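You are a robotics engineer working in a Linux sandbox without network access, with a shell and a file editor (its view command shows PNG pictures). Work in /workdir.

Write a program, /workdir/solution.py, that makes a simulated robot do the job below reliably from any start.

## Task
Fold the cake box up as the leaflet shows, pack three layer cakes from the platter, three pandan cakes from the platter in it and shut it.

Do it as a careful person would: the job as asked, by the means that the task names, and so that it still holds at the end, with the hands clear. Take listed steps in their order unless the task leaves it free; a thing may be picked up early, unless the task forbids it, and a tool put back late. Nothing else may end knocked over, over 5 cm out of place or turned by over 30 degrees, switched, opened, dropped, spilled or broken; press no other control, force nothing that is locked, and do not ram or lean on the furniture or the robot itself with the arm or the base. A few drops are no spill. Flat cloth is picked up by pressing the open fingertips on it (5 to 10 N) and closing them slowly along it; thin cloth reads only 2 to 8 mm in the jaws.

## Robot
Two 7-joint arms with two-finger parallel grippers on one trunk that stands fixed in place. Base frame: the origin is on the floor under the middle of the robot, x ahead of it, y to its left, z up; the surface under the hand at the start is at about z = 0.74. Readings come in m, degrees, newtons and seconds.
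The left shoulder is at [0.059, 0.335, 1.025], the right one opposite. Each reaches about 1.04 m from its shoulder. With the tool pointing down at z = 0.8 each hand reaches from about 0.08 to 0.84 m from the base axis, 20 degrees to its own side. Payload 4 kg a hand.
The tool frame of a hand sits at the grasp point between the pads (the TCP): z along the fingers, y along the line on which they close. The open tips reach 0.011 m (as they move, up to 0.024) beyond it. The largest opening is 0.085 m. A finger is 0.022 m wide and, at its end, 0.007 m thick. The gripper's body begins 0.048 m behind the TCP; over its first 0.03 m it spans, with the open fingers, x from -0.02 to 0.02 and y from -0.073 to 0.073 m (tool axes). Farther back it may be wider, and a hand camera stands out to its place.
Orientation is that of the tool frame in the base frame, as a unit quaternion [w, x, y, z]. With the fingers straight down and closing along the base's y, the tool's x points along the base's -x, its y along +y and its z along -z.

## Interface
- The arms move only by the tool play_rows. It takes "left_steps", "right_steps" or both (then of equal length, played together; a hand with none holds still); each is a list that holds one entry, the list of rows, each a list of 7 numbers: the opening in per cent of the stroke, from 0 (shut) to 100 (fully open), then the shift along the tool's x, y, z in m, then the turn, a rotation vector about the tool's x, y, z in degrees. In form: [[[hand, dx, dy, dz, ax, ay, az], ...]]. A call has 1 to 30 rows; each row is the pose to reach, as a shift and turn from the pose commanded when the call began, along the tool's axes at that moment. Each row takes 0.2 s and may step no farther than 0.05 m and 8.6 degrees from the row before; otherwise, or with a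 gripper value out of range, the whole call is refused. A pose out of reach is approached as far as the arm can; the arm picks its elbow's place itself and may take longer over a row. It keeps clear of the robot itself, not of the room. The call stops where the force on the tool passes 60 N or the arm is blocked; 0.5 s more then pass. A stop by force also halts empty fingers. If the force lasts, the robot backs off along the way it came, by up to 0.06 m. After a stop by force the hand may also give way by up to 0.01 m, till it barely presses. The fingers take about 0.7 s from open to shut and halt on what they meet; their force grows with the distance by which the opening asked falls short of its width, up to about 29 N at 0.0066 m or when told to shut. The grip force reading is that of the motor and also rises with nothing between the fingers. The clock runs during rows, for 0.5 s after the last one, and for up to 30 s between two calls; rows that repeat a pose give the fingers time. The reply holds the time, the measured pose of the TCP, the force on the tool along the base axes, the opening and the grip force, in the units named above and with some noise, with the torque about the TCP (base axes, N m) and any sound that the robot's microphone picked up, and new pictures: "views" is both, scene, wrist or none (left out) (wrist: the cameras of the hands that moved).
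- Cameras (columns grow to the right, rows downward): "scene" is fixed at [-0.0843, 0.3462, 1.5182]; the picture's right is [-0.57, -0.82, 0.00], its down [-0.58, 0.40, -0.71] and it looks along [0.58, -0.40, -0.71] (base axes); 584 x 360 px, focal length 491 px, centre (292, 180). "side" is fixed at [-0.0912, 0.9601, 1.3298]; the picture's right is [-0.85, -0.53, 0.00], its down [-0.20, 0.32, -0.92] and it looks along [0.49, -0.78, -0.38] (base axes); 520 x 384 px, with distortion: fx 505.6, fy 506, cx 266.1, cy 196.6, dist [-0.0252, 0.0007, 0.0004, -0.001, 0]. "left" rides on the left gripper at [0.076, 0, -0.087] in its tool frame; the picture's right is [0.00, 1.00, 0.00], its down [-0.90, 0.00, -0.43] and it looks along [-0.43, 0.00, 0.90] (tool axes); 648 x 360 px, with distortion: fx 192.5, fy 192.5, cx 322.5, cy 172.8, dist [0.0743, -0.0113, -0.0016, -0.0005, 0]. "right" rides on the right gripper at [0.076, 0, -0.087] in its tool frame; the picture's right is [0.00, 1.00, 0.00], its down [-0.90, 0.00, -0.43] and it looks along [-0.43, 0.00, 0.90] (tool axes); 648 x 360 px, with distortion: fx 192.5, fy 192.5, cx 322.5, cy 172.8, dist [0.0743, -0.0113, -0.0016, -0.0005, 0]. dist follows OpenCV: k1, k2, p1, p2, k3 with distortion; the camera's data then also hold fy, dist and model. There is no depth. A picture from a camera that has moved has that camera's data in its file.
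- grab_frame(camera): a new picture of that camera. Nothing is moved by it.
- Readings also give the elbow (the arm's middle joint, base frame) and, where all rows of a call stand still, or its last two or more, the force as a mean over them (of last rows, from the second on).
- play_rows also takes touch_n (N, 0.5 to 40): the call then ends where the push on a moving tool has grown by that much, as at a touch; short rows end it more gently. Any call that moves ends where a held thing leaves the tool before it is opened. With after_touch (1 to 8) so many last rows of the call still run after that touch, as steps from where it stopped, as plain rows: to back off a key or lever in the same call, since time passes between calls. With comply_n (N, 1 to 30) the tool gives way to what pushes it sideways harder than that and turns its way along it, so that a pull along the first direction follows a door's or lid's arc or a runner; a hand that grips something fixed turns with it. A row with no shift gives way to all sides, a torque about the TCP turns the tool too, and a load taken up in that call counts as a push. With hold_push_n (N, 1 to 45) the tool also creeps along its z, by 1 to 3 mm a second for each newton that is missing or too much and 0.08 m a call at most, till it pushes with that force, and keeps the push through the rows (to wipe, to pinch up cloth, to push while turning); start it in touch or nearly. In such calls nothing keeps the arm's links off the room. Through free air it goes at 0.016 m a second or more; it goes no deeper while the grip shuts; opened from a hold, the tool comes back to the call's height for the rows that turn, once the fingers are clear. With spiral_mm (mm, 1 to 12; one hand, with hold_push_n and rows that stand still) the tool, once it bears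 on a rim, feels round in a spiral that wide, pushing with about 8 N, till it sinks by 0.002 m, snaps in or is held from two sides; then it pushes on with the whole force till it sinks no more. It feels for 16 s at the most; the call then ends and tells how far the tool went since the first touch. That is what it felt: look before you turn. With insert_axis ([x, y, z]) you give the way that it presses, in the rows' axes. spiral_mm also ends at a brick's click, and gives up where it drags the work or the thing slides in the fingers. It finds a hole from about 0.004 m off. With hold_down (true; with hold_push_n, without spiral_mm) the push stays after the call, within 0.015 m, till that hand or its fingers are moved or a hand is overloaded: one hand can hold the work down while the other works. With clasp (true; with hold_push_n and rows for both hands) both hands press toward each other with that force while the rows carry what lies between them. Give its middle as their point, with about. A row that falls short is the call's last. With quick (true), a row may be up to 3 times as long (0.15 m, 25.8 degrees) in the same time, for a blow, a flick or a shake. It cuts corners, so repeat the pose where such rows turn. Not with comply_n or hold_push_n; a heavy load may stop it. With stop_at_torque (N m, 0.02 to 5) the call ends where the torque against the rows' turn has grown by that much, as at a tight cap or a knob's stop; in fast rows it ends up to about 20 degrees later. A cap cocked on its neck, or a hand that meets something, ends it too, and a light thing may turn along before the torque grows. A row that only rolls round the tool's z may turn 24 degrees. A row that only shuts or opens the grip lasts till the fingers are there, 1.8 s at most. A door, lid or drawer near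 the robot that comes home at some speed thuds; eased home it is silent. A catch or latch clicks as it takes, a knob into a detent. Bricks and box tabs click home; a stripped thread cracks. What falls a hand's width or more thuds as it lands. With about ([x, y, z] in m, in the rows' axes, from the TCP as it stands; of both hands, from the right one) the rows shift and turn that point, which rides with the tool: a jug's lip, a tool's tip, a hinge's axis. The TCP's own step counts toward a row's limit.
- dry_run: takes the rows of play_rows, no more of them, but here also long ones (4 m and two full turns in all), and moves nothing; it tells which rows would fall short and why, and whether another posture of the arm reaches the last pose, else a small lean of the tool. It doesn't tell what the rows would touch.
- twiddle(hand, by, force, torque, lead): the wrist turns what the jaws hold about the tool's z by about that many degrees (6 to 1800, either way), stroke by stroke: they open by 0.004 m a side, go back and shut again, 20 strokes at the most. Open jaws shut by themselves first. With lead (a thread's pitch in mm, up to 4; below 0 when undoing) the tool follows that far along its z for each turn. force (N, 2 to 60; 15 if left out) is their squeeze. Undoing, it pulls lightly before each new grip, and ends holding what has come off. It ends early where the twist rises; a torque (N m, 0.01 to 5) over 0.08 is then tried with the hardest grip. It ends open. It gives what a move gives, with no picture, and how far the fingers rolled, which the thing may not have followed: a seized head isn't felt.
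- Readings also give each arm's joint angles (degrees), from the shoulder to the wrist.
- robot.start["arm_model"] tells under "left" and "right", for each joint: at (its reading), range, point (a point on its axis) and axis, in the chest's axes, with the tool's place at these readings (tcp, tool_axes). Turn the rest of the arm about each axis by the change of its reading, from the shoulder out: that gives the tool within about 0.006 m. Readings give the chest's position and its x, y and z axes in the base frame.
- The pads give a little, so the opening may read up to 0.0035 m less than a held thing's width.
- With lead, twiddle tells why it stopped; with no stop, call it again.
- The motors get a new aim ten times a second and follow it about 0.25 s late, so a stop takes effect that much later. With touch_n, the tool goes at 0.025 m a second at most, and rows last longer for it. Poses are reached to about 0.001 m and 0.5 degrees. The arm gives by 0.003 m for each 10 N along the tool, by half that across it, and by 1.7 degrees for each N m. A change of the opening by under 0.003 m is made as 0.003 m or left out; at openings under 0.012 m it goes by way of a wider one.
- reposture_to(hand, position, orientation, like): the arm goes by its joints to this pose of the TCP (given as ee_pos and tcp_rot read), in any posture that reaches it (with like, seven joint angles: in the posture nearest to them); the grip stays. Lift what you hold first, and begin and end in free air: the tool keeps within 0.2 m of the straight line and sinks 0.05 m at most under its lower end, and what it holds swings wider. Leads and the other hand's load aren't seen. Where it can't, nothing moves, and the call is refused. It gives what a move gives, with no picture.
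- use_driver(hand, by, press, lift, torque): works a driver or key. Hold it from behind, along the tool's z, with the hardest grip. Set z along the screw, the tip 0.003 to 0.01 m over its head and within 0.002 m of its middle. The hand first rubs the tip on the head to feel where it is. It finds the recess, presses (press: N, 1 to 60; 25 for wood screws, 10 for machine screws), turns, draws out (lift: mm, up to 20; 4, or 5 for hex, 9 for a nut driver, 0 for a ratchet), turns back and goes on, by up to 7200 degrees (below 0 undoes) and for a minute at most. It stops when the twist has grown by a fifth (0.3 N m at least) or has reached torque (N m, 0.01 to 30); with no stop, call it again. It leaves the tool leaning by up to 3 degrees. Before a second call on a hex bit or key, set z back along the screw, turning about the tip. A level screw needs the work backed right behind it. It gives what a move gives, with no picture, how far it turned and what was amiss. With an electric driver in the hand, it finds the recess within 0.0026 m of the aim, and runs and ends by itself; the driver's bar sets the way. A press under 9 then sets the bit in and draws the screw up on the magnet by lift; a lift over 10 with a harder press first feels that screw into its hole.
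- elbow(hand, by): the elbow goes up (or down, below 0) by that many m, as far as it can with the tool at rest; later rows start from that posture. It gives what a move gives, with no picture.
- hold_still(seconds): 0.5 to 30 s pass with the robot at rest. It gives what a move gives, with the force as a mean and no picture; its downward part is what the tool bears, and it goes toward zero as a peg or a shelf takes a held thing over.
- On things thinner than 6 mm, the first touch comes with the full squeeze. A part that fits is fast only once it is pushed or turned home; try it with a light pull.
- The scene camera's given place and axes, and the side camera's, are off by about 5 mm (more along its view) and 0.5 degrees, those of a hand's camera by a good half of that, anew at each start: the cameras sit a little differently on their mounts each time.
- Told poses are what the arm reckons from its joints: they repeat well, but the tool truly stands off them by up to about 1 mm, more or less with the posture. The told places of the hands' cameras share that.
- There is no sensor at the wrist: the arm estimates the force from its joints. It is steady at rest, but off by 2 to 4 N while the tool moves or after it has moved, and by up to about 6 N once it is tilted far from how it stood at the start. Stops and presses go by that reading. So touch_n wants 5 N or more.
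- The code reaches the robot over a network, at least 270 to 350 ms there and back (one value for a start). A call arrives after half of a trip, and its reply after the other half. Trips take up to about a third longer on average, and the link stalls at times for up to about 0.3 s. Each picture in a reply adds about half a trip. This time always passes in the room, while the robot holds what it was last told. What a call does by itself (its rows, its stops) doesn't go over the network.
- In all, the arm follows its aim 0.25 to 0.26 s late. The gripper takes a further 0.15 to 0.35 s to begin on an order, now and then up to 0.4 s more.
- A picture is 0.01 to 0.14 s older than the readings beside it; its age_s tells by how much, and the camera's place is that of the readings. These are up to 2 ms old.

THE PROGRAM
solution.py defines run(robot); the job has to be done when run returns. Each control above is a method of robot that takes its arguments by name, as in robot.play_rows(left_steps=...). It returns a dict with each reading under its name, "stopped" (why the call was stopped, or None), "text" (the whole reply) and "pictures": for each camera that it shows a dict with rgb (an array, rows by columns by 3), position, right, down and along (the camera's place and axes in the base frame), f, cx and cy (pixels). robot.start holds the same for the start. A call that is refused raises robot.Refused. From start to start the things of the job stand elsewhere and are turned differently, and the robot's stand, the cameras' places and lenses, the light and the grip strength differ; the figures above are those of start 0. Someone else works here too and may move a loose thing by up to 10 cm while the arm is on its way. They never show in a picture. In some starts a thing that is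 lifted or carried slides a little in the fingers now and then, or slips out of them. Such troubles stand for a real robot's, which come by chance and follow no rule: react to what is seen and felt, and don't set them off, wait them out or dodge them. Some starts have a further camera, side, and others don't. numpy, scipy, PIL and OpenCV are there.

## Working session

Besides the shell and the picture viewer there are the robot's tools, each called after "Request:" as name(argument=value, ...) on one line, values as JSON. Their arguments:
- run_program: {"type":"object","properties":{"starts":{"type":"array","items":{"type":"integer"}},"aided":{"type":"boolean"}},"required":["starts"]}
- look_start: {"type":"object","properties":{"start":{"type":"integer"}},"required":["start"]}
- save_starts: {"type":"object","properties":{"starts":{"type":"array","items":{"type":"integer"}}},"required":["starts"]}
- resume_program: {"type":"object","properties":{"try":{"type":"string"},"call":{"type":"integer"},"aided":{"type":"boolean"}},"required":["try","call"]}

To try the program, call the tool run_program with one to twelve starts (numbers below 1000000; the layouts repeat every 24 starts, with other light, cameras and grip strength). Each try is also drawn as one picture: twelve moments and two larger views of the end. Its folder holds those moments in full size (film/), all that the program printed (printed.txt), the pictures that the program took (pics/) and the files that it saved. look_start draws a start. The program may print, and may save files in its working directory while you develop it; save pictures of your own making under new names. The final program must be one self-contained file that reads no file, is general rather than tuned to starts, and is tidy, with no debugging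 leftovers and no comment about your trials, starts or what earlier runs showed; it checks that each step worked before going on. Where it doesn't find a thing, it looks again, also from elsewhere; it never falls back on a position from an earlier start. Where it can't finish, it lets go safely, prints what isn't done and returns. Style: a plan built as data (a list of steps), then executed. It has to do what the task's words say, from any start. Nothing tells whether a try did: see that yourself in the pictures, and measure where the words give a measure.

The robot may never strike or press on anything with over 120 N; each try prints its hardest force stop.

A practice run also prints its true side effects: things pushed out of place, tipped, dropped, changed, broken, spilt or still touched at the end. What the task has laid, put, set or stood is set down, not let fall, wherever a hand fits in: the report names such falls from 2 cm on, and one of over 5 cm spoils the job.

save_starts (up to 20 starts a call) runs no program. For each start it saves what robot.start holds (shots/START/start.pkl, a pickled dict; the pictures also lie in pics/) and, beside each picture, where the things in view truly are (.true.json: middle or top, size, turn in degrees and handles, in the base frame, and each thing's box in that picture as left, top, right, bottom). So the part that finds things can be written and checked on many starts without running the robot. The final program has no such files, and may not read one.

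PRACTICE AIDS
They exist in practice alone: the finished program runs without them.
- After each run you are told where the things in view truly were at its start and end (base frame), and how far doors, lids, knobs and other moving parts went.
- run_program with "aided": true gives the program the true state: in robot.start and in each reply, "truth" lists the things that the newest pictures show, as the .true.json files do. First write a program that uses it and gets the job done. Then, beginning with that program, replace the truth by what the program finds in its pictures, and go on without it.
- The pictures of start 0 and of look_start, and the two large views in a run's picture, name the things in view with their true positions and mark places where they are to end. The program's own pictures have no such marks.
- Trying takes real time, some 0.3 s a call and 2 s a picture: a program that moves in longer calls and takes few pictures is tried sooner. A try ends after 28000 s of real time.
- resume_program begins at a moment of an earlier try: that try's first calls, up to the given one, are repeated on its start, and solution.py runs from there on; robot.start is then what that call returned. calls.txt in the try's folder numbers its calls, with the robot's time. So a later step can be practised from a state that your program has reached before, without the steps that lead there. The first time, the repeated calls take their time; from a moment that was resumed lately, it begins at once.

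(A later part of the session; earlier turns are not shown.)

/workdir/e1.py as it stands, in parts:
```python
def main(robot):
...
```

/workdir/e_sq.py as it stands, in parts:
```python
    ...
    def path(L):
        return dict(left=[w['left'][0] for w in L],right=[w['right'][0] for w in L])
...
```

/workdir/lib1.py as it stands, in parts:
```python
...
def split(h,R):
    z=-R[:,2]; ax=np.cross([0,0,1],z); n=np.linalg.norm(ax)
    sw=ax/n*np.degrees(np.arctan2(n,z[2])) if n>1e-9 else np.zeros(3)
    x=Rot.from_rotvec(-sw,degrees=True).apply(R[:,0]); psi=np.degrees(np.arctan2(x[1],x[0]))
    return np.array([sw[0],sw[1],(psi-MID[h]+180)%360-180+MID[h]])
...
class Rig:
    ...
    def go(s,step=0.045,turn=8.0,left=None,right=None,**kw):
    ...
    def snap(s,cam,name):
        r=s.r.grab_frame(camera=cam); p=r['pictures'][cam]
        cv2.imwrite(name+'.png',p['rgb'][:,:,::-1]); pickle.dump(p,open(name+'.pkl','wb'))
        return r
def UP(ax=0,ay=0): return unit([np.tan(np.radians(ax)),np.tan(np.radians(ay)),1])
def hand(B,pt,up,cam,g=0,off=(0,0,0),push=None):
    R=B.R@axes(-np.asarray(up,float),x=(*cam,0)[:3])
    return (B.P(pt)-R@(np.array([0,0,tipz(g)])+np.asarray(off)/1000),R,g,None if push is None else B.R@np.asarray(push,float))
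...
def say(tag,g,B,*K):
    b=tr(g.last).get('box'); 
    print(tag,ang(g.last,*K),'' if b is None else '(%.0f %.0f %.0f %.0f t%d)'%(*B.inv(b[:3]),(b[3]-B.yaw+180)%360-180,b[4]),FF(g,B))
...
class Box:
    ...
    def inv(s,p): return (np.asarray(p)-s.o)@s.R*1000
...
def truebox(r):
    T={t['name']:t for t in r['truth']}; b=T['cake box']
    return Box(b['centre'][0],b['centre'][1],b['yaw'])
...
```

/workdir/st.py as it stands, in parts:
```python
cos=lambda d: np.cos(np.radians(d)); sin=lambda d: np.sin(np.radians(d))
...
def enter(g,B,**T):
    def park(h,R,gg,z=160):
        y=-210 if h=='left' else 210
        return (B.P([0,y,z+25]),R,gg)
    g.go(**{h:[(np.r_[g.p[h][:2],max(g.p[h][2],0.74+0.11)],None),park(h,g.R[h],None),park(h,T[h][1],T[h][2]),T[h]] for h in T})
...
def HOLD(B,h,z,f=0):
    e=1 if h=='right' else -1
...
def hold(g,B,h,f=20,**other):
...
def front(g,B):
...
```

```bash
cd /workdir; cat st.py; echo ------; cat e1.py; echo ------; cat runs/029_start0/calls.txt; ls runs
```

```text
cos=lambda d: np.cos(np.radians(d)); sin=lambda d: np.sin(np.radians(d))
def both(L): return dict(left=[w['left'] for w in L],right=[w['right'] for w in L])
def enter(g,B,**T):
    def park(h,R,gg,z=160):
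        y=-210 if h=='left' else 210
        return (B.P([0,y,z+25]),R,gg)
    g.go(**{h:[(np.r_[g.p[h][:2],max(g.p[h][2],0.74+0.11)],None),park(h,g.R[h],None),park(h,T[h][1],T[h][2]),T[h]] for h in T})
def drag(g,B,T):
    H=lambda B,z,f=0: dict(left=hand(B,[0,-90,z],UP(0,-15),[-1,0],push=(0,0,-f)),right=hand(B,[0,70,z],UP(0,15),[-1,0],push=(0,0,-f)))
    g.go(**H(B,120)); g.go(**H(B,12)); g.go(**H(B,5,10),step=0.004)
    g.go(**H(T,5,10),step=0.01,turn=3)
    g.go(**H(T,20)); r=g.go(**H(T,120),views='both'); say('drag',g,T)
    return truebox(r)
def sides(g,B):
    K=('RS','LS')
    def W(x,z,f=0,ov=0): return dict(left=hand(B,[x,0,z],UP(-ov,0),[1,0],70,(-11,0,0),(-f,0,0)),right=hand(B,[-x,0,z],UP(ov,0),[-1,0],70,(-11,0,0),(f,0,0)))
    A=lambda th,f,low=0: W(91.5+49*cos(th)-f*0.08,49*sin(th)-low,f)
    enter(g,B,**W(155,90)); g.go(**W(155,10)); g.go(**both([W(155,-0.5),W(140,-0.5),A(0,24,0.5)]),step=0.004); say('clamp',g,B,*K)
    for th,f in ((12,24),(24,22),(35,18)): g.go(**A(th,f,0.5),step=0.003); say(f'th{th}',g,B,*K)
    g.go(**both([A(25,3),W(150,12),W(150,0)]),step=0.005); say('rel',g,B,*K)
    g.go(**both([W(139,0),A(25,12,12),A(35,10,13),A(50,6,14)]),step=0.004); say('50',g,B,*K)
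    C=lambda th,rad=39: W(91.5+rad*cos(th)+1.5*sin(th),1.5+rad*sin(th)-1.5*cos(th),4,-max(0,th-90)/5)
    for ths in ((70,90),(105,120),(135,150),(162,)): g.go(**both([C(t) for t in ths]),step=0.006); say(f'th{ths[-1]}',g,B,*K)
    g.go(**both([C(120),C(100),W(115,45),W(125,120)]),step=0.012,views='both'); say('rel',g,B,*K,'RFE','LFE','RBE','LBE')
    return truebox(g.last)

def HOLD(B,h,z,f=0):
    e=1 if h=='right' else -1
    return hand(B,[0,e*23,z],UP(0,e*25),[0,1],70,push=(0,0,-f))
def hold(g,B,h,f=20,**other):
    enter(g,B,**{h:HOLD(B,h,110)},**other); g.go(**{h:HOLD(B,h,15)}); g.go(**{h:HOLD(B,h,7.4,f)},step=0.004); say('hold',g,B)
def unhold(g,B,h):
    g.go(**{h:HOLD(B,h,12)},step=0.006); g.go(**{h:HOLD(B,h,120)},views='both'); say('free',g,B,'RFE','LFE','RBE','LBE','RS','LS','FW','TOP','IW')
    return truebox(g.last)
def ears(g,B,end):
    h,o=('left','right') if end<0 else ('right','left')
    up=UP(0,end*15)
    def F(sx,x,y,z,w): return hand(B,[sx*(x+w/2),end*y,z],up,[0,-end],w/0.85)
    hold(g,B,o,**{h:F(1,100,115,110,55)})
    for sx in (1,-1):
        name=('R' if sx>0 else 'L')+('F' if end<0 else 'B')+'E'; K=(name,name[0]+'S')
        def E(ph):
            n=np.array([cos(ph),sin(ph)]); c=np.array([94-36*sin(ph),73+36*cos(ph)])+n*(1.5+6*abs(n[0])+10*abs(n[1]))
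            return F(sx,c[0]+6,c[1]-4,20,55)
        g.go(**{h:[F(sx,145,105,85,55),F(sx,145,105,20,55)]})
        g.go(**{h:[E(a) for a in (0,20,40,60,80,100,120,135)]},step=0.008); say(f'ph135',g,B,*K)
        g.go(**{h:[F(sx,70,38,20,35)]*2+[F(sx,75,36,20,22)]*2+[F(sx,80,36,20,13)]*3},step=0.008); say(f'sq',g,B,*K)
        g.go(**{h:[F(sx,72,36,20,24)]*2+[F(sx,60,36,20,36)]*2+[F(sx,44,36,20,50)]*3+[F(sx,44,40,45,50),F(sx,50,50,85,55)]},step=0.012); say('rel',g,B,*K)
def front(g,B):
    K=('FW','TOP','IW','RS','LS','RFE','LFE')
    def F(y,z,w=60,f=0,ly=0): return hand(B,[0,y,z],UP(10,-ly),[1,0],w/0.85,off=(0,-w/2,0),push=(0,f,0))
    A=lambda th,f,low=0,back=7: F(-76.5-101.5*cos(th)-back+f*0.1,101.5*sin(th)-low+0.2,0,f)
    P=lambda y,z,f=0: hand(B,[0,y,z],UP(),[0,1],45,(11,0,0),(0,f,0))
    Q=lambda th,f: P(-76.5-101.5*cos(th)+f*0.08,101.5*sin(th)-0.5,f)
    Hd=lambda f: (*HOLD(B,'right',7.4)[:3],B.R@np.array([0,-f,-35]))
    enter(g,B,left=P(-190,90)); g.go(left=P(-190,10),right=Hd(0),step=0.02); g.go(left=[P(-190,-0.5),P(-179,-0.5),Q(0,17)],right=[Hd(0),Hd(0),Hd(11)],step=0.004,views='both'); say('clamp',g,B,*K)
    for ths in ((8,),(16,),(26,),(36,)): g.go(left=[Q(t,17-max(0,t-16)*0.3) for t in ths],step=0.004); say(f'{ths[-1]}',g,B,*K)
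    g.go(left=[Q(28,2),P(-190,30),P(-195,50)],right=[Hd(0)],step=0.008); say('rel',g,B,*K)
    enter(g,B,left=F(-200,90,0)); g.go(left=F(-200,7,0))
    g.go(left=[A(12,6,17,13.5),A(25,6,18,13.5),A(40,5,18,13.5),A(55,3,18,13.5)],step=0.006); say('55',g,B,*K)
    g.go(left=[A(70,3,18,13.5),A(80,3,18,13.5)]+[F(-106,80,60)]*4+[F(-92,80,60,3)],step=0.006,views='both'); say('90',g,B,*K)
    def T(a,w=60,f=0,rho=28):
        c=np.array([-76.5+7*sin(min(a,90)),49+7*cos(min(a,90))])+rho*np.array([sin(a),cos(a)])+1.5*np.array([-cos(a),sin(a)])
        p=F(c[0]-np.interp(a,[45,70,90,105],[10,7,3.5,0]),c[1]+1.5,w,0,np.interp(a,[30,70,110,140],[0,8,8,4]))
        return (*p[:3],B.R@np.array([0,cos(a),-sin(a)])*f)
    for As,w in (((15,30,45),60),((60,75,90),60),((95,95,100),47),((110,110),42),((125,125),36),((140,140),30)):
        g.go(left=[T(a,w,7) for a in As],step=0.005); say(f'a{As[-1]}',g,B,*K)
    g.go(left=[F(-63,22,20)]*3,step=0.005); say('w20',g,B,*K)
    r=g.go(left=[F(-73,22,0)]*5,step=0.005); say('w0',g,B,*K); print([l for l in r['text'].split('\n') if 'sound' in l or 'click' in l],r['left_width'])
    g.go(left=[F(-53,22,40)]*4,step=0.005); say('open',g,B,*K)
    g.go(left=[F(-53,100,40)])
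------
def main(robot):
    g=Rig(robot)
    B=drag(g,Box(0.507,-0.184,-158.7),Box(0.435,-0.16,177))
    B=sides(g,B)
    ears(g,B,1); B=unhold(g,B,'left')
    ears(g,B,-1); B=unhold(g,B,'right'); print('calls',len(open('log.pkl','rb').read().split(b'left_ee_pos'))//2)
    hold(g,B,'right')
    front(g,B); B=unhold(g,B,'right')
------
1 4.7 s play_rows
2 7.2 s play_rows
3 8.8 s play_rows
4 10.5 s play_rows
5 13.8 s play_rows
6 14.8 s play_rows
7 16.9 s play_rows
8 24.2 s play_rows
9 27.1 s play_rows
10 28.4 s play_rows
11 31.8 s play_rows
12 33.5 s play_rows
13 35.1 s play_rows
14 36.9 s play_rows
15 40.0 s play_rows
16 43.4 s play_rows
17 45.6 s play_rows
18 47.3 s play_rows
19 48.9 s play_rows
20 50.6 s play_rows
21 52.1 s play_rows
22 55.2 s play_rows
23 61.9 s play_rows
24 63.4 s play_rows
25 65.4 s play_rows
26 67.0 s play_rows
27 71.6 s play_rows
28 74.4 s play_rows
29 78.0 s play_rows
30 80.4 s play_rows
31 85.0 s play_rows
32 87.7 s play_rows
33 91.4 s play_rows
34 93.1 s play_rows
35 94.1 s play_rows
36 96.3 s play_rows
37 103.2 s play_rows
38 106.8 s play_rows
39 108.2 s play_rows
40 110.5 s play_rows
41 112.7 s play_rows
42 118.1 s play_rows
43 121.0 s play_rows
44 124.7 s play_rows
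45 127.2 s play_rows
46 131.8 s play_rows
47 134.6 s play_rows
48 138.3 s play_rows
49 139.8 s play_rows
50 140.8 s play_rows
51 142.4 s play_rows
52 146.1 s play_rows
53 147.5 s play_rows
54 149.8 s play_rows
55 152.6 s play_rows
56 154.8 s play_rows
57 157.6 s play_rows
58 159.7 s play_rows
59 161.3 s play_rows
60 163.1 s play_rows
61 165.0 s play_rows
62 167.8 s play_rows
63 172.2 s play_rows
64 173.4 s play_rows
65 177.7 s play_rows
66 182.5 s play_rows
67 185.4 s play_rows
68 187.8 s play_rows
69 189.4 s play_rows
70 191.1 s play_rows
71 192.3 s play_rows
72 193.6 s play_rows
73 195.0 s play_rows
74 197.4 s play_rows
75 199.0 s play_rows
76 200.4 s play_rows
77 202.1 s play_rows
78 203.1 s play_rows
79 204.7 s play_rows
003_start0
004_start0
005_start0
006_start0
007_start0
008_start0
009_start0
010_start0
011_start0
012_start0
013_start0
014_start0
015_start0
016_start0
017_start0
018_start0
019_start0
020_start0
021_start0
022_start0
023_start0
024_start0
025_start0
026_start0
027_start0
028_start0
029_start0
```

```bash
cd /workdir; ls v | head -80; ls runs/029_start0 runs/029_start0/film runs/022_start0; cat shots/0/pics/000_scene.true.json | head -150; cat geo.py
```

```text
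a.png
m0.png
m1.png
runs/022_start0:
calls.txt
f0.pkl
f0.png
f1.pkl
f1.png
f2.pkl
f2.png
f3.pkl
f3.png
f4.pkl
f4.png
f5.pkl
f5.png
film
film.png
log.pkl
pics
printed.txt
solution.py

runs/029_start0:
calls.txt
film
film.png
log.pkl
pics
printed.txt
solution.py

runs/029_start0/film:
00_0s.png
01_17s.png
02_37s.png
03_52s.png
04_67s.png
05_88s.png
06_103s.png
07_125s.png
08_142s.png
09_168s.png
10_192s.png
11_205s.png
{"time_s": 0.0, "things": [{"name": "cake box", "centre": [0.507, -0.184, 0.741], "size": [0.183, 0.153, 0.003], "yaw": -159.0, "tilt": 0, "foot_top_z": [0.74, 0.743], "box": [277, 144, 381, 216]}, {"name": "layer cake", "centre": [0.502, 0.212, 0.755], "size": [0.042, 0.03, 0.022], "yaw": -82.0, "tilt": 0, "foot_top_z": [0.744, 0.766], "box": [158, 242, 183, 269]}, {"name": "cake box inside", "top": [0.507, -0.185, 0.743], "size": [0.156, 0.116], "yaw": -159.0}, {"name": "layer cake", "centre": [0.363, 0.197, 0.755], "size": [0.042, 0.03, 0.022], "yaw": -80.0, "tilt": 0, "foot_top_z": [0.744, 0.766], "box": [195, 289, 225, 320]}, {"name": "layer cake", "centre": [0.433, 0.204, 0.755], "size": [0.042, 0.03, 0.022], "yaw": -89.0, "tilt": 0, "foot_top_z": [0.744, 0.766], "box": [174, 265, 203, 294]}, {"name": "pandan cake", "centre": [0.37, 0.127, 0.755], "size": [0.04, 0.039, 0.021], "yaw": -84.0, "tilt": 0, "foot_top_z": [0.744, 0.765], "box": [231, 270, 253, 293]}, {"name": "pandan cake", "centre": [0.51, 0.142, 0.755], "size": [0.04, 0.039, 0.021], "yaw": 16.0, "tilt": 0, "foot_top_z": [0.744, 0.765], "box": [188, 226, 209, 247]}, {"name": "pandan cake", "centre": [0.44, 0.135, 0.755], "size": [0.04, 0.039, 0.021], "yaw": -34.0, "tilt": 0, "foot_top_z": [0.744, 0.765], "box": [209, 248, 230, 269]}, {"name": "platter", "centre": [0.436, 0.171, 0.746], "size":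 [0.15, 0.24, 0.012], "yaw": -84.0, "tilt": 0, "foot_top_z": [0.74, 0.752], "box": [154, 216, 273, 339]}, {"name": "cake box front wall", "centre": [0.47, -0.089, 0.741], "moves": "turns", "axis": [0.93, 0.36, 0.0], "pivot": [0.479, -0.112, 0.741], "now": -0.0, "shut_open": [90.0, 0.0], "box": [263, 181, 348, 231]}, {"name": "cake box right front ear", "centre": [0.362, -0.13, 0.741], "handles": [[0.357, -0.108, 0.741]], "moves": "turns", "axis": [0.93, 0.36, 0.0], "pivot": [0.372, -0.158, 0.741], "now": -0.0, "shut_open": [90.0, 0.0], "box": [336, 215, 369, 241]}, {"name": "cake box wall top", "centre": [0.46, -0.064, 0.741], "moves": "turns", "axis": [0.93, 0.36, 0.0], "pivot": [0.461, -0.067, 0.741], "now": -0.0, "shut_open": [90.0, 0.0], "box": [264, 194, 335, 231]}, {"name": "cake box right side", "centre": [0.399, -0.226, 0.741], "moves": "turns", "axis": [-0.36, 0.93, 0.0], "pivot": [0.422, -0.217, 0.741], "now": 0.0, "shut_open": [90.0, 0.0], "box": [349, 174, 400, 225]}, {"name": "cake box inner wall", "centre": [0.45, -0.038, 0.741], "handles": [[0.444, -0.023, 0.741]], "moves": "turns", "axis": [0.93, 0.36, 0.0], "pivot": [0.459, -0.06, 0.741], "now": 0.0, "shut_open": [90.0, 0.0], "box": [251, 196, 334, 247]}, {"name": "cake box left front ear", "centre": [0.578, -0.046, 0.741], "handles": [[0.56, -0.029, 0.741]], "moves": "turns", "axis": [0.93, 0.36, 0.0], "pivot": [0.589, -0.073, 0.741], "now": -0.0, "shut_open": [90.0, 0.0], "box": [249, 172, 276, 196]}, {"name": "cake box back wall", "centre": [0.544, -0.278, 0.741], "moves": "turns", "axis": [-0.93, -0.36, 0.0], "pivot": [0.535, -0.255, 0.741], "now": -0.0, "shut_open": [90.0, 0.0], "box": [313, 133, 390, 173]}]}import json,pickle,numpy as np,collections
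np.set_printoptions(precision=4,suppress=True,linewidth=200)
A=collections.defaultdict(lambda:collections.defaultdict(list))
for s in range(24):
    T={}
    for c in ['scene','side','left','right']:
        d=json.load(open(f'shots/{s}/pics/000_{c}.true.json'))
        for t in d['things']: T[t['name']]=t
    b=T['cake box']; a=np.radians(b['yaw'])
    # refine yaw
    R=np.array([[np.cos(a),-np.sin(a),0],[np.sin(a),np.cos(a),0],[0,0,1]])
    c=np.array(b['centre']); c[2]=0.74
    for n,t in T.items():
        if 'pivot' in t:
            A[n]['pivot'].append((np.array(t['pivot'])-c)@R)
            A[n]['centre'].append((np.array(t['centre'])-c)@R)
            A[n]['axis'].append(np.array(t['axis'])@R)
            A[n]['so'].append(t['shut_open'])
            if 'handles' in t: A[n]['h'].append((np.array(t['handles'][0])-c)@R)
    if 'cake box leaflet' in T: print(s,T['cake box leaflet'])
    if 'green napkin' in T: print(s,T['green napkin'])
for n in A:
    print(n,len(A[n]['pivot']))
    for k in A[n]: print('   ',k,np.mean(A[n][k],0))
```

View /workdir/start0/pics/000_scene.png

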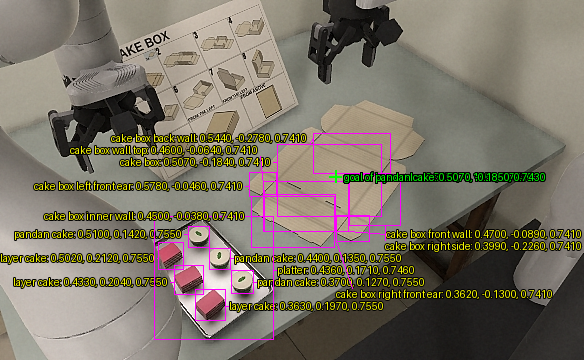

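```bash
cd /workdir; python3 -c "
import cv2,numpy as np
I=[cv2.imread(f'runs/022_start0/f{i}.png') for i in range(6)]
print([i.shape for i in I])
cv2.imwrite('v/a.png',np.vstack([np.hstack(I[0:2]),np.hstack(I[2:4]),np.hstack(I[4:6])]))
"; cat runs/029_start0/printed.txt | tail -40
```

```text
[(360, 648, 3), (360, 648, 3), (360, 648, 3), (360, 648, 3), (360, 648, 3), (360, 648, 3)]
th150 RS=136.4 LS=141.1 (-8 -0 1 0 t0) l[4,-1,5] r[-9,0,13]
th162 RS=141.4 LS=147.1 (-8 -0 1 0 t0) l[5,-2,11] r[-10,,0,19]
rel RS=76.5 LS=81.1 RFE=-0.5 LFE=-8.7 RBE=-0.4 LBE=-8.9 (-9 -0 2 0 t0) l[-2,0,-2] r[0,1,0]
hold  (0 0 1 0 t0) l[-1,-1,21] r[0,0,1]
ph135 RBE=138.2 RS=76.9 (-5 -6 1 0 t0) l[-2,-7,22] r[0,1,0]
sq RBE=170.5 RS=83.7 (-5 -6 1 0 t0) l[-2,-7,22] r[1,0,0]
rel RBE=91.6 RS=76.7 (-5 -2 1 1 t0) l[-3,-4,20] r[0,0,-1]
ph135 LBE=131.2 LS=83.3 (-4 -3 1 1 t0) l[-3,-4,19] r[1,0,1]
sq LBE=169.0 LS=97.3 (-4 -3 1 0 t0) l[-3,-4,20] r[-2,3,1]
rel LBE=91.1 LS=81.3 (-0 -1 1 -1 t0) l[-3,-2,19] r[0,0,-1]
free RFE=-0.5 LFE=-8.7 RBE=91.4 LBE=91.1 RS=76.6 LS=81.3 FW=0.6 TOP=None IW=None (-0 -1 2 -1 t0) l[0,0,-1] r[1,0,-1]
hold  (0 0 1 0 t0) l[-1,-1,-1] r[3,2,22]
ph135 RFE=136.5 RS=75.7 (0 0 1 0 t0) l[-1,-1,0] r[0,1,18]
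sq RFE=168.4 RS=89.3 (0 0 1 0 t0) l[-2,-1,0] r[0,1,18]
rel RFE=90.9 RS=76.9 (-1 0 1 -1 t0) l[-2,-1,-2] r[-1,0,18]
ph135 LFE=138.2 LS=82.0 (-1 0 1 -1 t0) l[0,-2,-1] r[-1,0,18]
sq LFE=168.3 LS=91.5 (-1 0 1 -1 t0) l[-1,1,-1] r[-1,0,18]
rel LFE=90.8 LS=81.6 (1 -1 1 0 t0) l[-1,1,-1] r[-1,0,19]
free RFE=None LFE=90.8 RBE=91.3 LBE=91.0 RS=76.8 LS=81.6 FW=0.1 TOP=-0.0 IW=None (1 -1 2 0 t0) l[-1,1,-2] r[0,0,-1]
calls 51
hold  (-1 0 1 0 t0) l[-1,0,-2] r[0,-1,19]
clamp FW=0.0 TOP=-0.0 IW=-0.0 RS=76.8 LS=81.6 RFE=None LFE=None (-1 0 1 0 t0) l[0,-22,,2] r[0,10,34]
8 FW=-0.0 TOP=8.1 IW=8.1 RS=76.8 LS=81.6 RFE=None LFE=None (-1 0 1 0 t0) l[-1,-22,,1] r[0,10,34]
16 FW=-0.0 TOP=17.0 IW=20.6 RS=76.8 LS=81.6 RFE=None LFE=None (-1 0 1 0 t0) l[-2,-17,,3] r[0,10,34]
26 FW=0.2 TOP=2.0 IW=9.0 RS=76.8 LS=81.6 RFE=None LFE=None (-1 0 1 0 t0) l[-2,-1,-4] r[0,10,34]
36 FW=0.2 TOP=2.0 IW=9.0 RS=76.8 LS=81.6 RFE=None LFE=None (-1 0 1 0 t0) l[-2,-2,-1] r[0,10,34]
rel FW=None TOP=2.0 IW=9.0 RS=76.8 LS=81.6 RFE=90.7 LFE=None (-1 0 1 0 t0) l[-1,-2,-1] r[0,0,34]
55 FW=-0.0 TOP=2.6 IW=9.6 RS=76.8 LS=81.6 RFE=None LFE=None (-1 0 1 0 t0) l[-1,-1,-1] r[-1,-1,34]
90 FW=-0.0 TOP=2.6 IW=9.6 RS=76.8 LS=81.6 RFE=None LFE=None (-1 0 1 0 t0) l[-2,0,-1] r[-1,-1,34]
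a45 FW=-0.0 TOP=2.6 IW=None RS=76.8 LS=None RFE=90.7 LFE=90.8 (-1 0 1 0 t0) l[-2,0,0] r[-1,-1,34]
a90 FW=-0.0 TOP=2.6 IW=9.6 RS=None LS=None RFE=90.7 LFE=90.8 (-1 0 1 0 t0) l[-2,1,1] r[-1,-1,34]
a100 FW=-0.0 TOP=2.6 IW=None RS=76.8 LS=None RFE=90.7 LFE=90.8 (-1 0 1 0 t0) l[-3,1,1] r[-1,-1,34]
a110 FW=-0.0 TOP=2.6 IW=9.6 RS=None LS=None RFE=90.7 LFE=90.8 (-1 0 1 0 t0) l[-2,0,1] r[-1,-1,34]
a125 FW=-0.0 TOP=2.6 IW=9.6 RS=None LS=None RFE=90.7 LFE=90.8 (-1 0 1 0 t0) l[-1,-1,0] r[-1,-1,34]
a140 FW=-0.0 TOP=2.6 IW=9.6 RS=None LS=None RFE=90.7 LFE=90.8 (-1 0 1 0 t0) l[-1,1,-1] r[-1,-1,34]
w20 FW=-0.0 TOP=2.6 IW=9.6 RS=None LS=None RFE=90.7 LFE=90.8 (-1 0 1 0 t0) l[-1,0,0] r[-1,-1,34]
w0 FW=-0.0 TOP=2.6 IW=9.6 RS=None LS=None RFE=90.7 LFE=90.8 (-1 0 1 0 t0) l[-1,-1,-1] r[-1,-1,34]
[] 0.0
open FW=-0.0 TOP=2.6 IW=9.6 RS=None LS=None RFE=90.7 LFE=90.8 (-1 0 1 0 t0) l[-1,-1,0] r[-1,-1,34]
free RFE=90.7 LFE=90.8 RBE=91.3 LBE=91.0 RS=None LS=81.6 FW=0.0 TOP=2.6 IW=9.6 (-1 0 2 0 t0) l[-1,-1,0] r[1,0,0]
```

View /workdir/v/a.png

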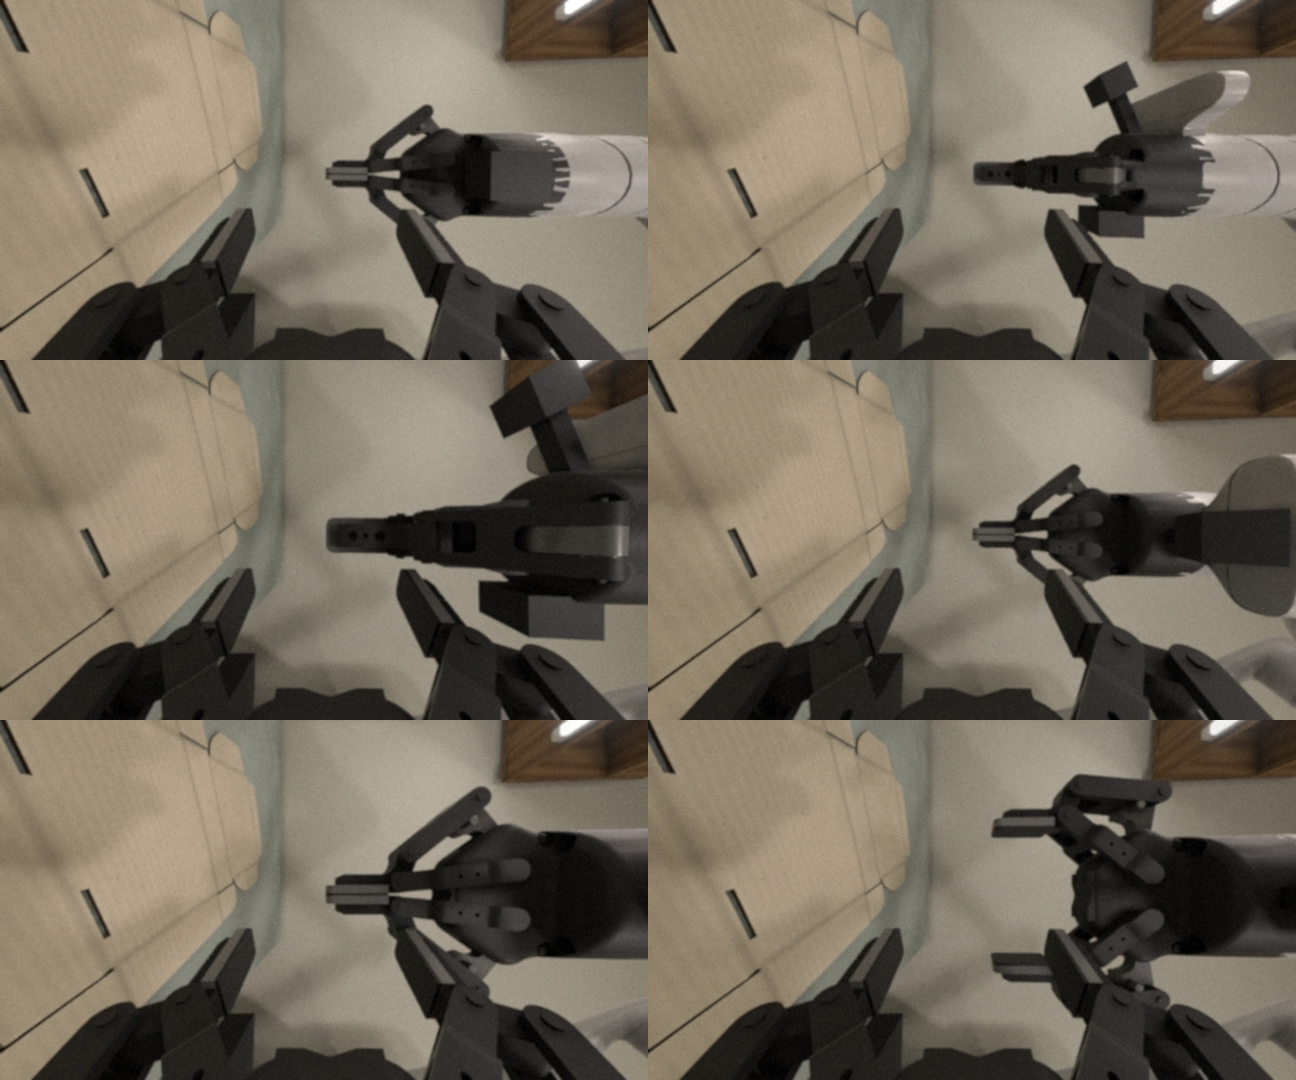

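View /workdir/runs/029_start0/film.png

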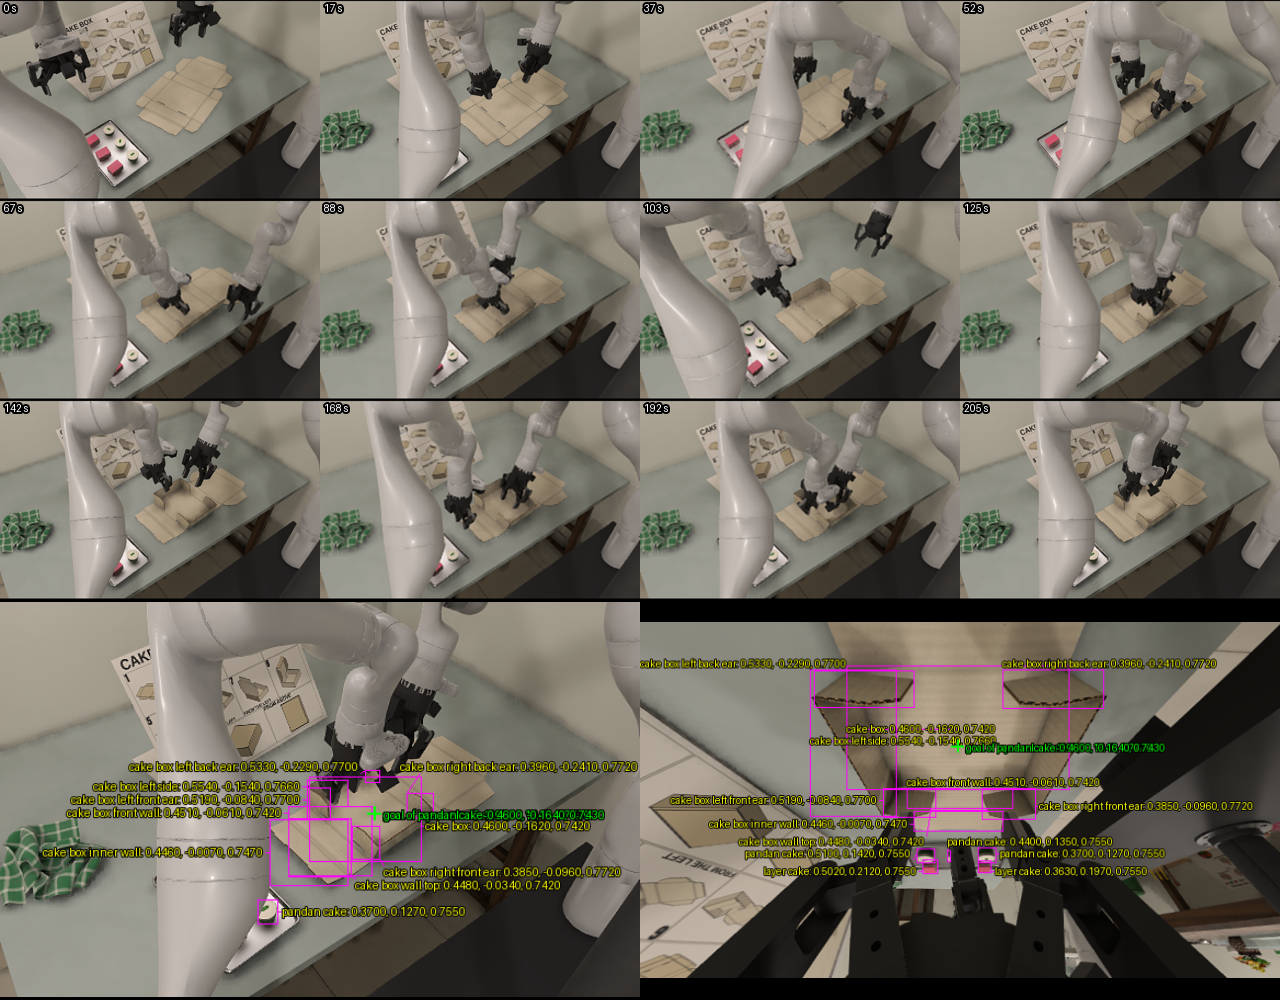

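```bash
cd /workdir; python3 - <<'E'
s=open('st.py').read()
i=s.index('def front(')
s=s[:i]+'''def front(g,B):
    K=('FW','TOP','IW','RS','LS')
    def F(y,z,w=60,f=0,ly=0): return hand(B,[0,y,z],UP(10,-ly),[1,0],w/0.85,off=(0,-w/2,0),push=(0,f,0))
    P=lambda y,z,f=0: hand(B,[0,y,z],UP(),[0,1],45,(11,0,0),(0,f,0))
    Q=lambda th,f,low=0.5: P(-76.5-101.5*cos(th),101.5*sin(th)-low,f)
    Hd=lambda f: (*HOLD(B,'right',7.4)[:3],B.R@np.array([0,-f,-35]))
    enter(g,B,left=P(-190,90)); g.go(left=P(-190,10),right=Hd(0),step=0.02); g.go(left=[P(-190,-0.5),P(-179,-0.5),Q(0,11)],right=[Hd(0),Hd(0),Hd(6)],step=0.004,views='both'); say('clamp',g,B,*K)
    for ths in ((4,8),(12,16),(21,26),(31,36)): g.go(left=[Q(t,11-max(0,t-8)*0.2) for t in ths],step=0.004); say(f'{ths[-1]}',g,B,*K)
    g.go(left=[Q(24,2),P(-190,30),P(-190,2)],right=[Hd(0)],step=0.008); say('rel',g,B,*K)
    g.go(left=[Q(12,4,19),Q(25,4,20),Q(40,4,21),Q(55,3,22),Q(70,3,22)],step=0.006); say('70',g,B,*K)
    g.go(left=[Q(50,0,22),P(-175,50),P(-180,110)],step=0.012); say('rel',g,B,*K)
    g.go(left=[F(-180,110,50)]); g.go(left=F(-180,35,50))
    A=lambda th,f,low=20: F(-76.5-101.5*cos(th),101.5*sin(th)-low,55,f)
    g.go(left=[A(33,2),A(50,3),A(65,3),A(80,3),F(-80,80,60,3)],step=0.006,views='both'); say('90',g,B,*K)
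    def T(a,w=60,f=0,rho=28):
        c=np.array([-76.5+7*sin(min(a,90)),49+7*cos(min(a,90))])+rho*np.array([sin(a),cos(a)])+1.5*np.array([-cos(a),sin(a)])
        p=F(c[0]-np.interp(a,[45,70,90,105],[10,7,3.5,0]),c[1]+1.5,w,0,np.interp(a,[30,70,110,140],[0,8,8,4]))
        return (*p[:3],B.R@np.array([0,cos(a),-sin(a)])*f)
    for As,w in (((15,30,45),60),((60,75,90),60)):
        g.go(left=[T(a,w,7) for a in As],step=0.005); say(f'a{As[-1]}',g,B,*K)
    g.snap('left','a'); g.snap('right','b'); g.snap('scene','c')
'''
open('st.py','w').write(s)
open('e1.py','w').write('''def main(robot):
    g=Rig(robot); B=truebox(robot.start)
    hold(g,B,'right')
    front(g,B)
''')
E
cat lib1.py st.py e1.py > solution.py; git log 2>/dev/null | head -3; python3 - <<'E'
import sys; sys.path.insert(0,'/workdir')
import numpy as np
exec(open('/workdir/solution.py').read())
B=Box(0.46,-0.162,180)
for w in (60,):
    p,R,g,_=hand(B,[0,-80,80],UP(10,0),[1,0],w/0.85,off=(0,-w/2,0))
    print(B.inv(p),B.R.T@R)
E
```

```text
[   3.3282 -110.       98.8754] [[ 0.9848  0.     -0.1736]
 [ 0.     -1.      0.    ]
 [-0.1736  0.     -0.9848]]
```

```bash
cd /workdir; python3 - <<'E'
s=open('st.py').read()
a=s.index("    g.go(left=[F(-180,110,50)])"); b=s.index("    def T(a,")
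s=s[:a]+'''    g.go(left=[F(-190,110,0)]); g.go(left=F(-190,35,0))
    A=lambda th,f,low=18: F(-76.5-101.5*cos(th)-13.5,101.5*sin(th)-low,0,f)
    g.go(left=[A(33,2),A(50,3),A(65,3),A(78,3)]+[F(-108,80,60)]*4+[F(-92,80,60,3)],step=0.006,views='both'); say('90',g,B,*K)
'''+s[b:]
s+='''    for As,w in (((95,95,100),47),((110,110),42),((125,125),36),((140,140),30)):
        g.go(left=[T(a,w,7) for a in As],step=0.005); say(f'a{As[-1]}',g,B,*K)
    g.go(left=[F(-63,22,20)]*3,step=0.005); say('w20',g,B,*K)
    r=g.go(left=[F(-73,22,0)]*5,step=0.005); say('w0',g,B,*K); print([l for l in r['text'].split('\\n') if 'sound' in l or 'click' in l],r['left_width'])
    g.go(left=[F(-53,22,40)]*4,step=0.005); say('open',g,B,*K)
    g.go(left=[F(-53,100,40)],views='both'); say('up',g,B,*K)
'''
open('st.py','w').write(s)
E
cat lib1.py st.py e1.py > solution.py
```

```text
(no output)
```

Request:
resume_program(try="029_start0", call=51, aided=true)

```text
start 0: the program ran to its end; ended at 208 s after 29 calls; force stops 0; side effects: cake box is still touched; picture: runs/030_start0/film.png
truly, at the start (base frame, m): cake box middle [0.507, -0.184, 0.741], turned -159.0 degrees; layer cake middle [0.502, 0.212, 0.755], turned -82.0 degrees; cake box inside top [0.507, -0.185, 0.743], turned -159.0 degrees; layer cake middle [0.363, 0.197, 0.755], turned -80.0 degrees; layer cake middle [0.433, 0.204, 0.755], turned -89.0 degrees; pandan cake middle [0.37, 0.127, 0.755], turned -84.0 degrees; pandan cake middle [0.51, 0.142, 0.755], turned 16.0 degrees; pandan cake middle [0.44, 0.135, 0.755], turned -34.0 degrees; platter middle [0.436, 0.171, 0.746], turned -84.0 degrees; cake box front wall middle [0.47, -0.089, 0.741], turned to -0.0 degrees (shut 90.0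, open 0.0); cake box right front ear middle [0.362, -0.13, 0.741], turned to -0.0 degrees (shut 90.0, open 0.0); cake box wall top middle [0.46, -0.064, 0.741], turned to -0.0 degrees (shut 90.0, open 0.0); cake box right side middle [0.399, -0.226, 0.741], turned to 0.0 degrees (shut 90.0, open 0.0); cake box inner wall middle [0.45, -0.038, 0.741], turned to 0.0 degrees (shut 90.0, open 0.0); cake box left front ear middle [0.578, -0.046, 0.741], turned to -0.0 degrees (shut 90.0, open 0.0); cake box back wall middle [0.544, -0.278, 0.741], turned to -0.0 degrees (shut 90.0, open 0.0)
truly, at the end (base frame, m): cake box middle [0.46, -0.162, 0.741], turned -175.0 degrees; layer cake middle [0.502, 0.212, 0.755], turned -82.0 degrees; cake box inside top [0.46, -0.164, 0.743], turned -175.0 degrees; layer cake middle [0.363, 0.197, 0.755], turned -80.0 degrees; layer cake middle [0.433, 0.204, 0.755], turned -89.0 degrees; pandan cake middle [0.37, 0.127, 0.755], turned -84.0 degrees; pandan cake middle [0.51, 0.142, 0.755], turned 16.0 degrees; pandan cake middle [0.44, 0.135, 0.755], turned -34.0 degrees; cake box back wall middle [0.469, -0.263, 0.741], turned to 0.0 degrees (shut 90.0, open 0.0); cake box right back ear middle [0.396, -0.241, 0.772], turned to 91.3 degrees (shut 90.0, open 0.0); cake box left back ear middle [0.534, -0.229, 0.77], turned to 91.0 degrees (shut 90.0, open 0.0); cake box right side middle [0.363, -0.171, 0.766], turned to 76.8 degrees (shut 90.0, open 0.0); cake box left side middle [0.554, -0.154, 0.766], turned to 81.6 degrees (shut 90.0, open 0.0); cake box right front ear middle [0.385, -0.096, 0.772], turned to 90.7 degrees (shut 90.0, open 0.0); cake box left front ear middle [0.519, -0.084, 0.77], turned to 90.7 degrees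 (shut 90.0, open 0.0); cake box front wall middle [0.451, -0.061, 0.742], turned to 0.2 degrees (shut 90.0, open 0.0)
truly, parts that move: cake box front wall turns from 90 (shut) to 0 (open) degrees: -0 at the start, -0 to 13 on the way, 0.2 at the end; cake box right front ear turns from 90 (shut) to 0 (open) degrees: -0 at the start, -8.7 to 168.4 on the way, 90.7 at the end; cake box wall top turns from 90 (shut) to 0 (open) degrees: -0 at the start, -0.2 to 14 on the way, 2.2 at the end; cake box right side turns from 90 (shut) to 0 (open) degrees: 0 at the start, 0 to 141.4 on the way, 76.8 at the end; cake box inner wall turns from 90 (shut) to 0 (open) degrees: 0 at the start, 0 to 12.9 on the way, 12.8 at the end; cake box left front ear turns from 90 (shut) to 0 (open) degrees: -0 at the start, -21.4 to 168.3 on the way, 90.7 at the end; cake box back wall turns from 90 (shut) to 0 (open) degrees: -0 at the start, -0.9 to 0.3 on the way, 0 at the end; cake box right back ear turns from 90 (shut) to 0 (open) degrees: 0 at the start, -8.9 to 170.5 on the way, 91.3 at the end
hold  (-1 0 1 0 t0) l[-1,1,-2] r[2,1,22]
clamp FW=0.0 TOP=-0.0 IW=-0.0 RS=76.8 LS=81.6 (-1 0 1 0 t0) l[0,-14,,1] r[1,5,34]
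8 FW=2.7 TOP=4.9 IW=4.5 RS=76.8 LS=81.6 (-1 0 1 0 t0) l[-1,-14,-1] r[1,5,34]
16 FW=6.0 TOP=10.7 IW=10.0 RS=76.8 LS=81.6 (-1 0 1 0 t0) l[0,-12,,0] r[1,5,34]
26 FW=13.0 TOP=14.0 IW=12.9 RS=76.8 LS=81.6 (-1 0 1 0 t0) l[-2,-9,-1] r[1,5,34]
36 FW=1.1 TOP=-0.2 IW=0.0 RS=76.8 LS=81.6 (-1 0 1 0 t0) l[-1,-2,-1] r[1,5,34]
rel FW=1.1 TOP=-0.2 IW=0.0 RS=76.8 LS=81.6 (-1 0 1 0 t0) l[-1,-1,1] r[1,0,34]
70 FW=0.2 TOP=2.2 IW=12.8 RS=76.8 LS=81.6 (-1 0 1 0 t0) l[1,-1,-1] r[1,0,34]
rel FW=None TOP=None IW=12.8 RS=76.8 LS=81.6 (-1 0 1 0 t0) l[0,0,-2] r[1,0,34]
90 FW=0.2 TOP=2.2 IW=12.8 RS=76.8 LS=81.6 (-1 0 1 0 t0) l[-3,0,0] r[1,0,34]
a45 FW=0.2 TOP=2.2 IW=None RS=76.8 LS=None (-1 0 1 0 t0) l[-2,-2,0] r[1,0,34]
a90 FW=0.2 TOP=2.2 IW=12.8 RS=None LS=None (-1 0 1 0 t0) l[-1,0,1] r[1,0,34]
a100 FW=0.2 TOP=2.2 IW=12.8 RS=None LS=None (-1 0 1 0 t0) l[-1,-1,0] r[1,0,34]
a110 FW=0.2 TOP=2.2 IW=12.8 RS=None LS=None (-1 0 1 0 t0) l[0,-1,2] r[1,0,34]
a125 FW=0.2 TOP=2.2 IW=12.8 RS=None LS=None (-1 0 1 0 t0) l[-1,1,1] r[1,0,34]
a140 FW=0.2 TOP=2.2 IW=12.8 RS=None LS=None (-1 0 1 0 t0) l[-1,0,0] r[1,0,34]
w20 FW=0.2 TOP=2.2 IW=12.8 RS=None LS=None (-1 0 1 0 t0) l[-3,0,1] r[1,0,34]
w0 FW=0.2 TOP=2.2 IW=12.8 RS=None LS=None (-1 0 1 0 t0) l[-2,0,1] r[1,0,34]
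[] 0.0
open FW=0.2 TOP=2.2 IW=12.8 RS=None LS=None (-1 0 1 0 t0) l[-2,-1,1] r[1,0,34]
up FW=0.2 TOP=None IW=None RS=76.8 LS=81.6 (-1 0 1 0 t0) l[-1,2,-1] r[1,0,34]
```

```bash
cd /workdir; python3 - <<'E'
s=open('st.py').read()
a=s.index("    Q=lambda th,f,low=0.5"); b=s.index("    def T(a,")
s=s[:a]+'''    Q=lambda th,f,d=0,low=0.5: P(-76.5-(101.5-d)*cos(th),(101.5-d)*sin(th)-low,f)
    Hd=lambda f: (*HOLD(B,'right',7.4)[:3],B.R@np.array([0,-f,-35]))
    enter(g,B,left=P(-190,90)); g.go(left=P(-190,10),right=Hd(0),step=0.02); g.go(left=[P(-190,-0.5),P(-179,-0.5),Q(0,11)],right=[Hd(0),Hd(0),Hd(6)],step=0.004,views='both'); say('clamp',g,B,*K)
    for th,d in ((8,1),(16,4),(24,7),(32,9)): g.go(left=[Q(th,10,d)],step=0.004); say(f'{th}',g,B,*K)
    g.go(left=[Q(22,2,3),P(-190,25),P(-190,2)],right=[Hd(0)],step=0.008); say('rel',g,B,*K)
    for th,d,f in ((9,1,8),(18,4,7),(30,7,6),(42,8,5),(55,8,4),(68,8,3)): g.go(left=[Q(th,f,d,15)],step=0.006); say(f'{th}',g,B,*K)
    g.go(left=[Q(50,0,4,15),P(-175,50),P(-180,110)],step=0.012); say('rel',g,B,*K)
    g.go(left=[F(-190,110,0)]); g.go(left=F(-190,30,0))
    A=lambda th,f,low=22: F(-76.5-96*cos(th)-13.5,96*sin(th)-low,0,f)
    g.go(left=[A(33,2),A(50,3),A(65,3)],step=0.006,views='both'); say('65',g,B,*K)
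    g.go(left=[F(-110,45,0),F(-92,40,0,3)],step=0.006,views='both'); say('low',g,B,*K)
    g.go(left=[F(-100,70,0)]+[F(-100,70,60)]*4+[F(-88,76,60,3)],step=0.006,views='both'); say('90',g,B,*K)
'''+s[b:]
open('st.py','w').write(s)
E
cat lib1.py st.py e1.py > solution.py
```

```text
(no output)
```

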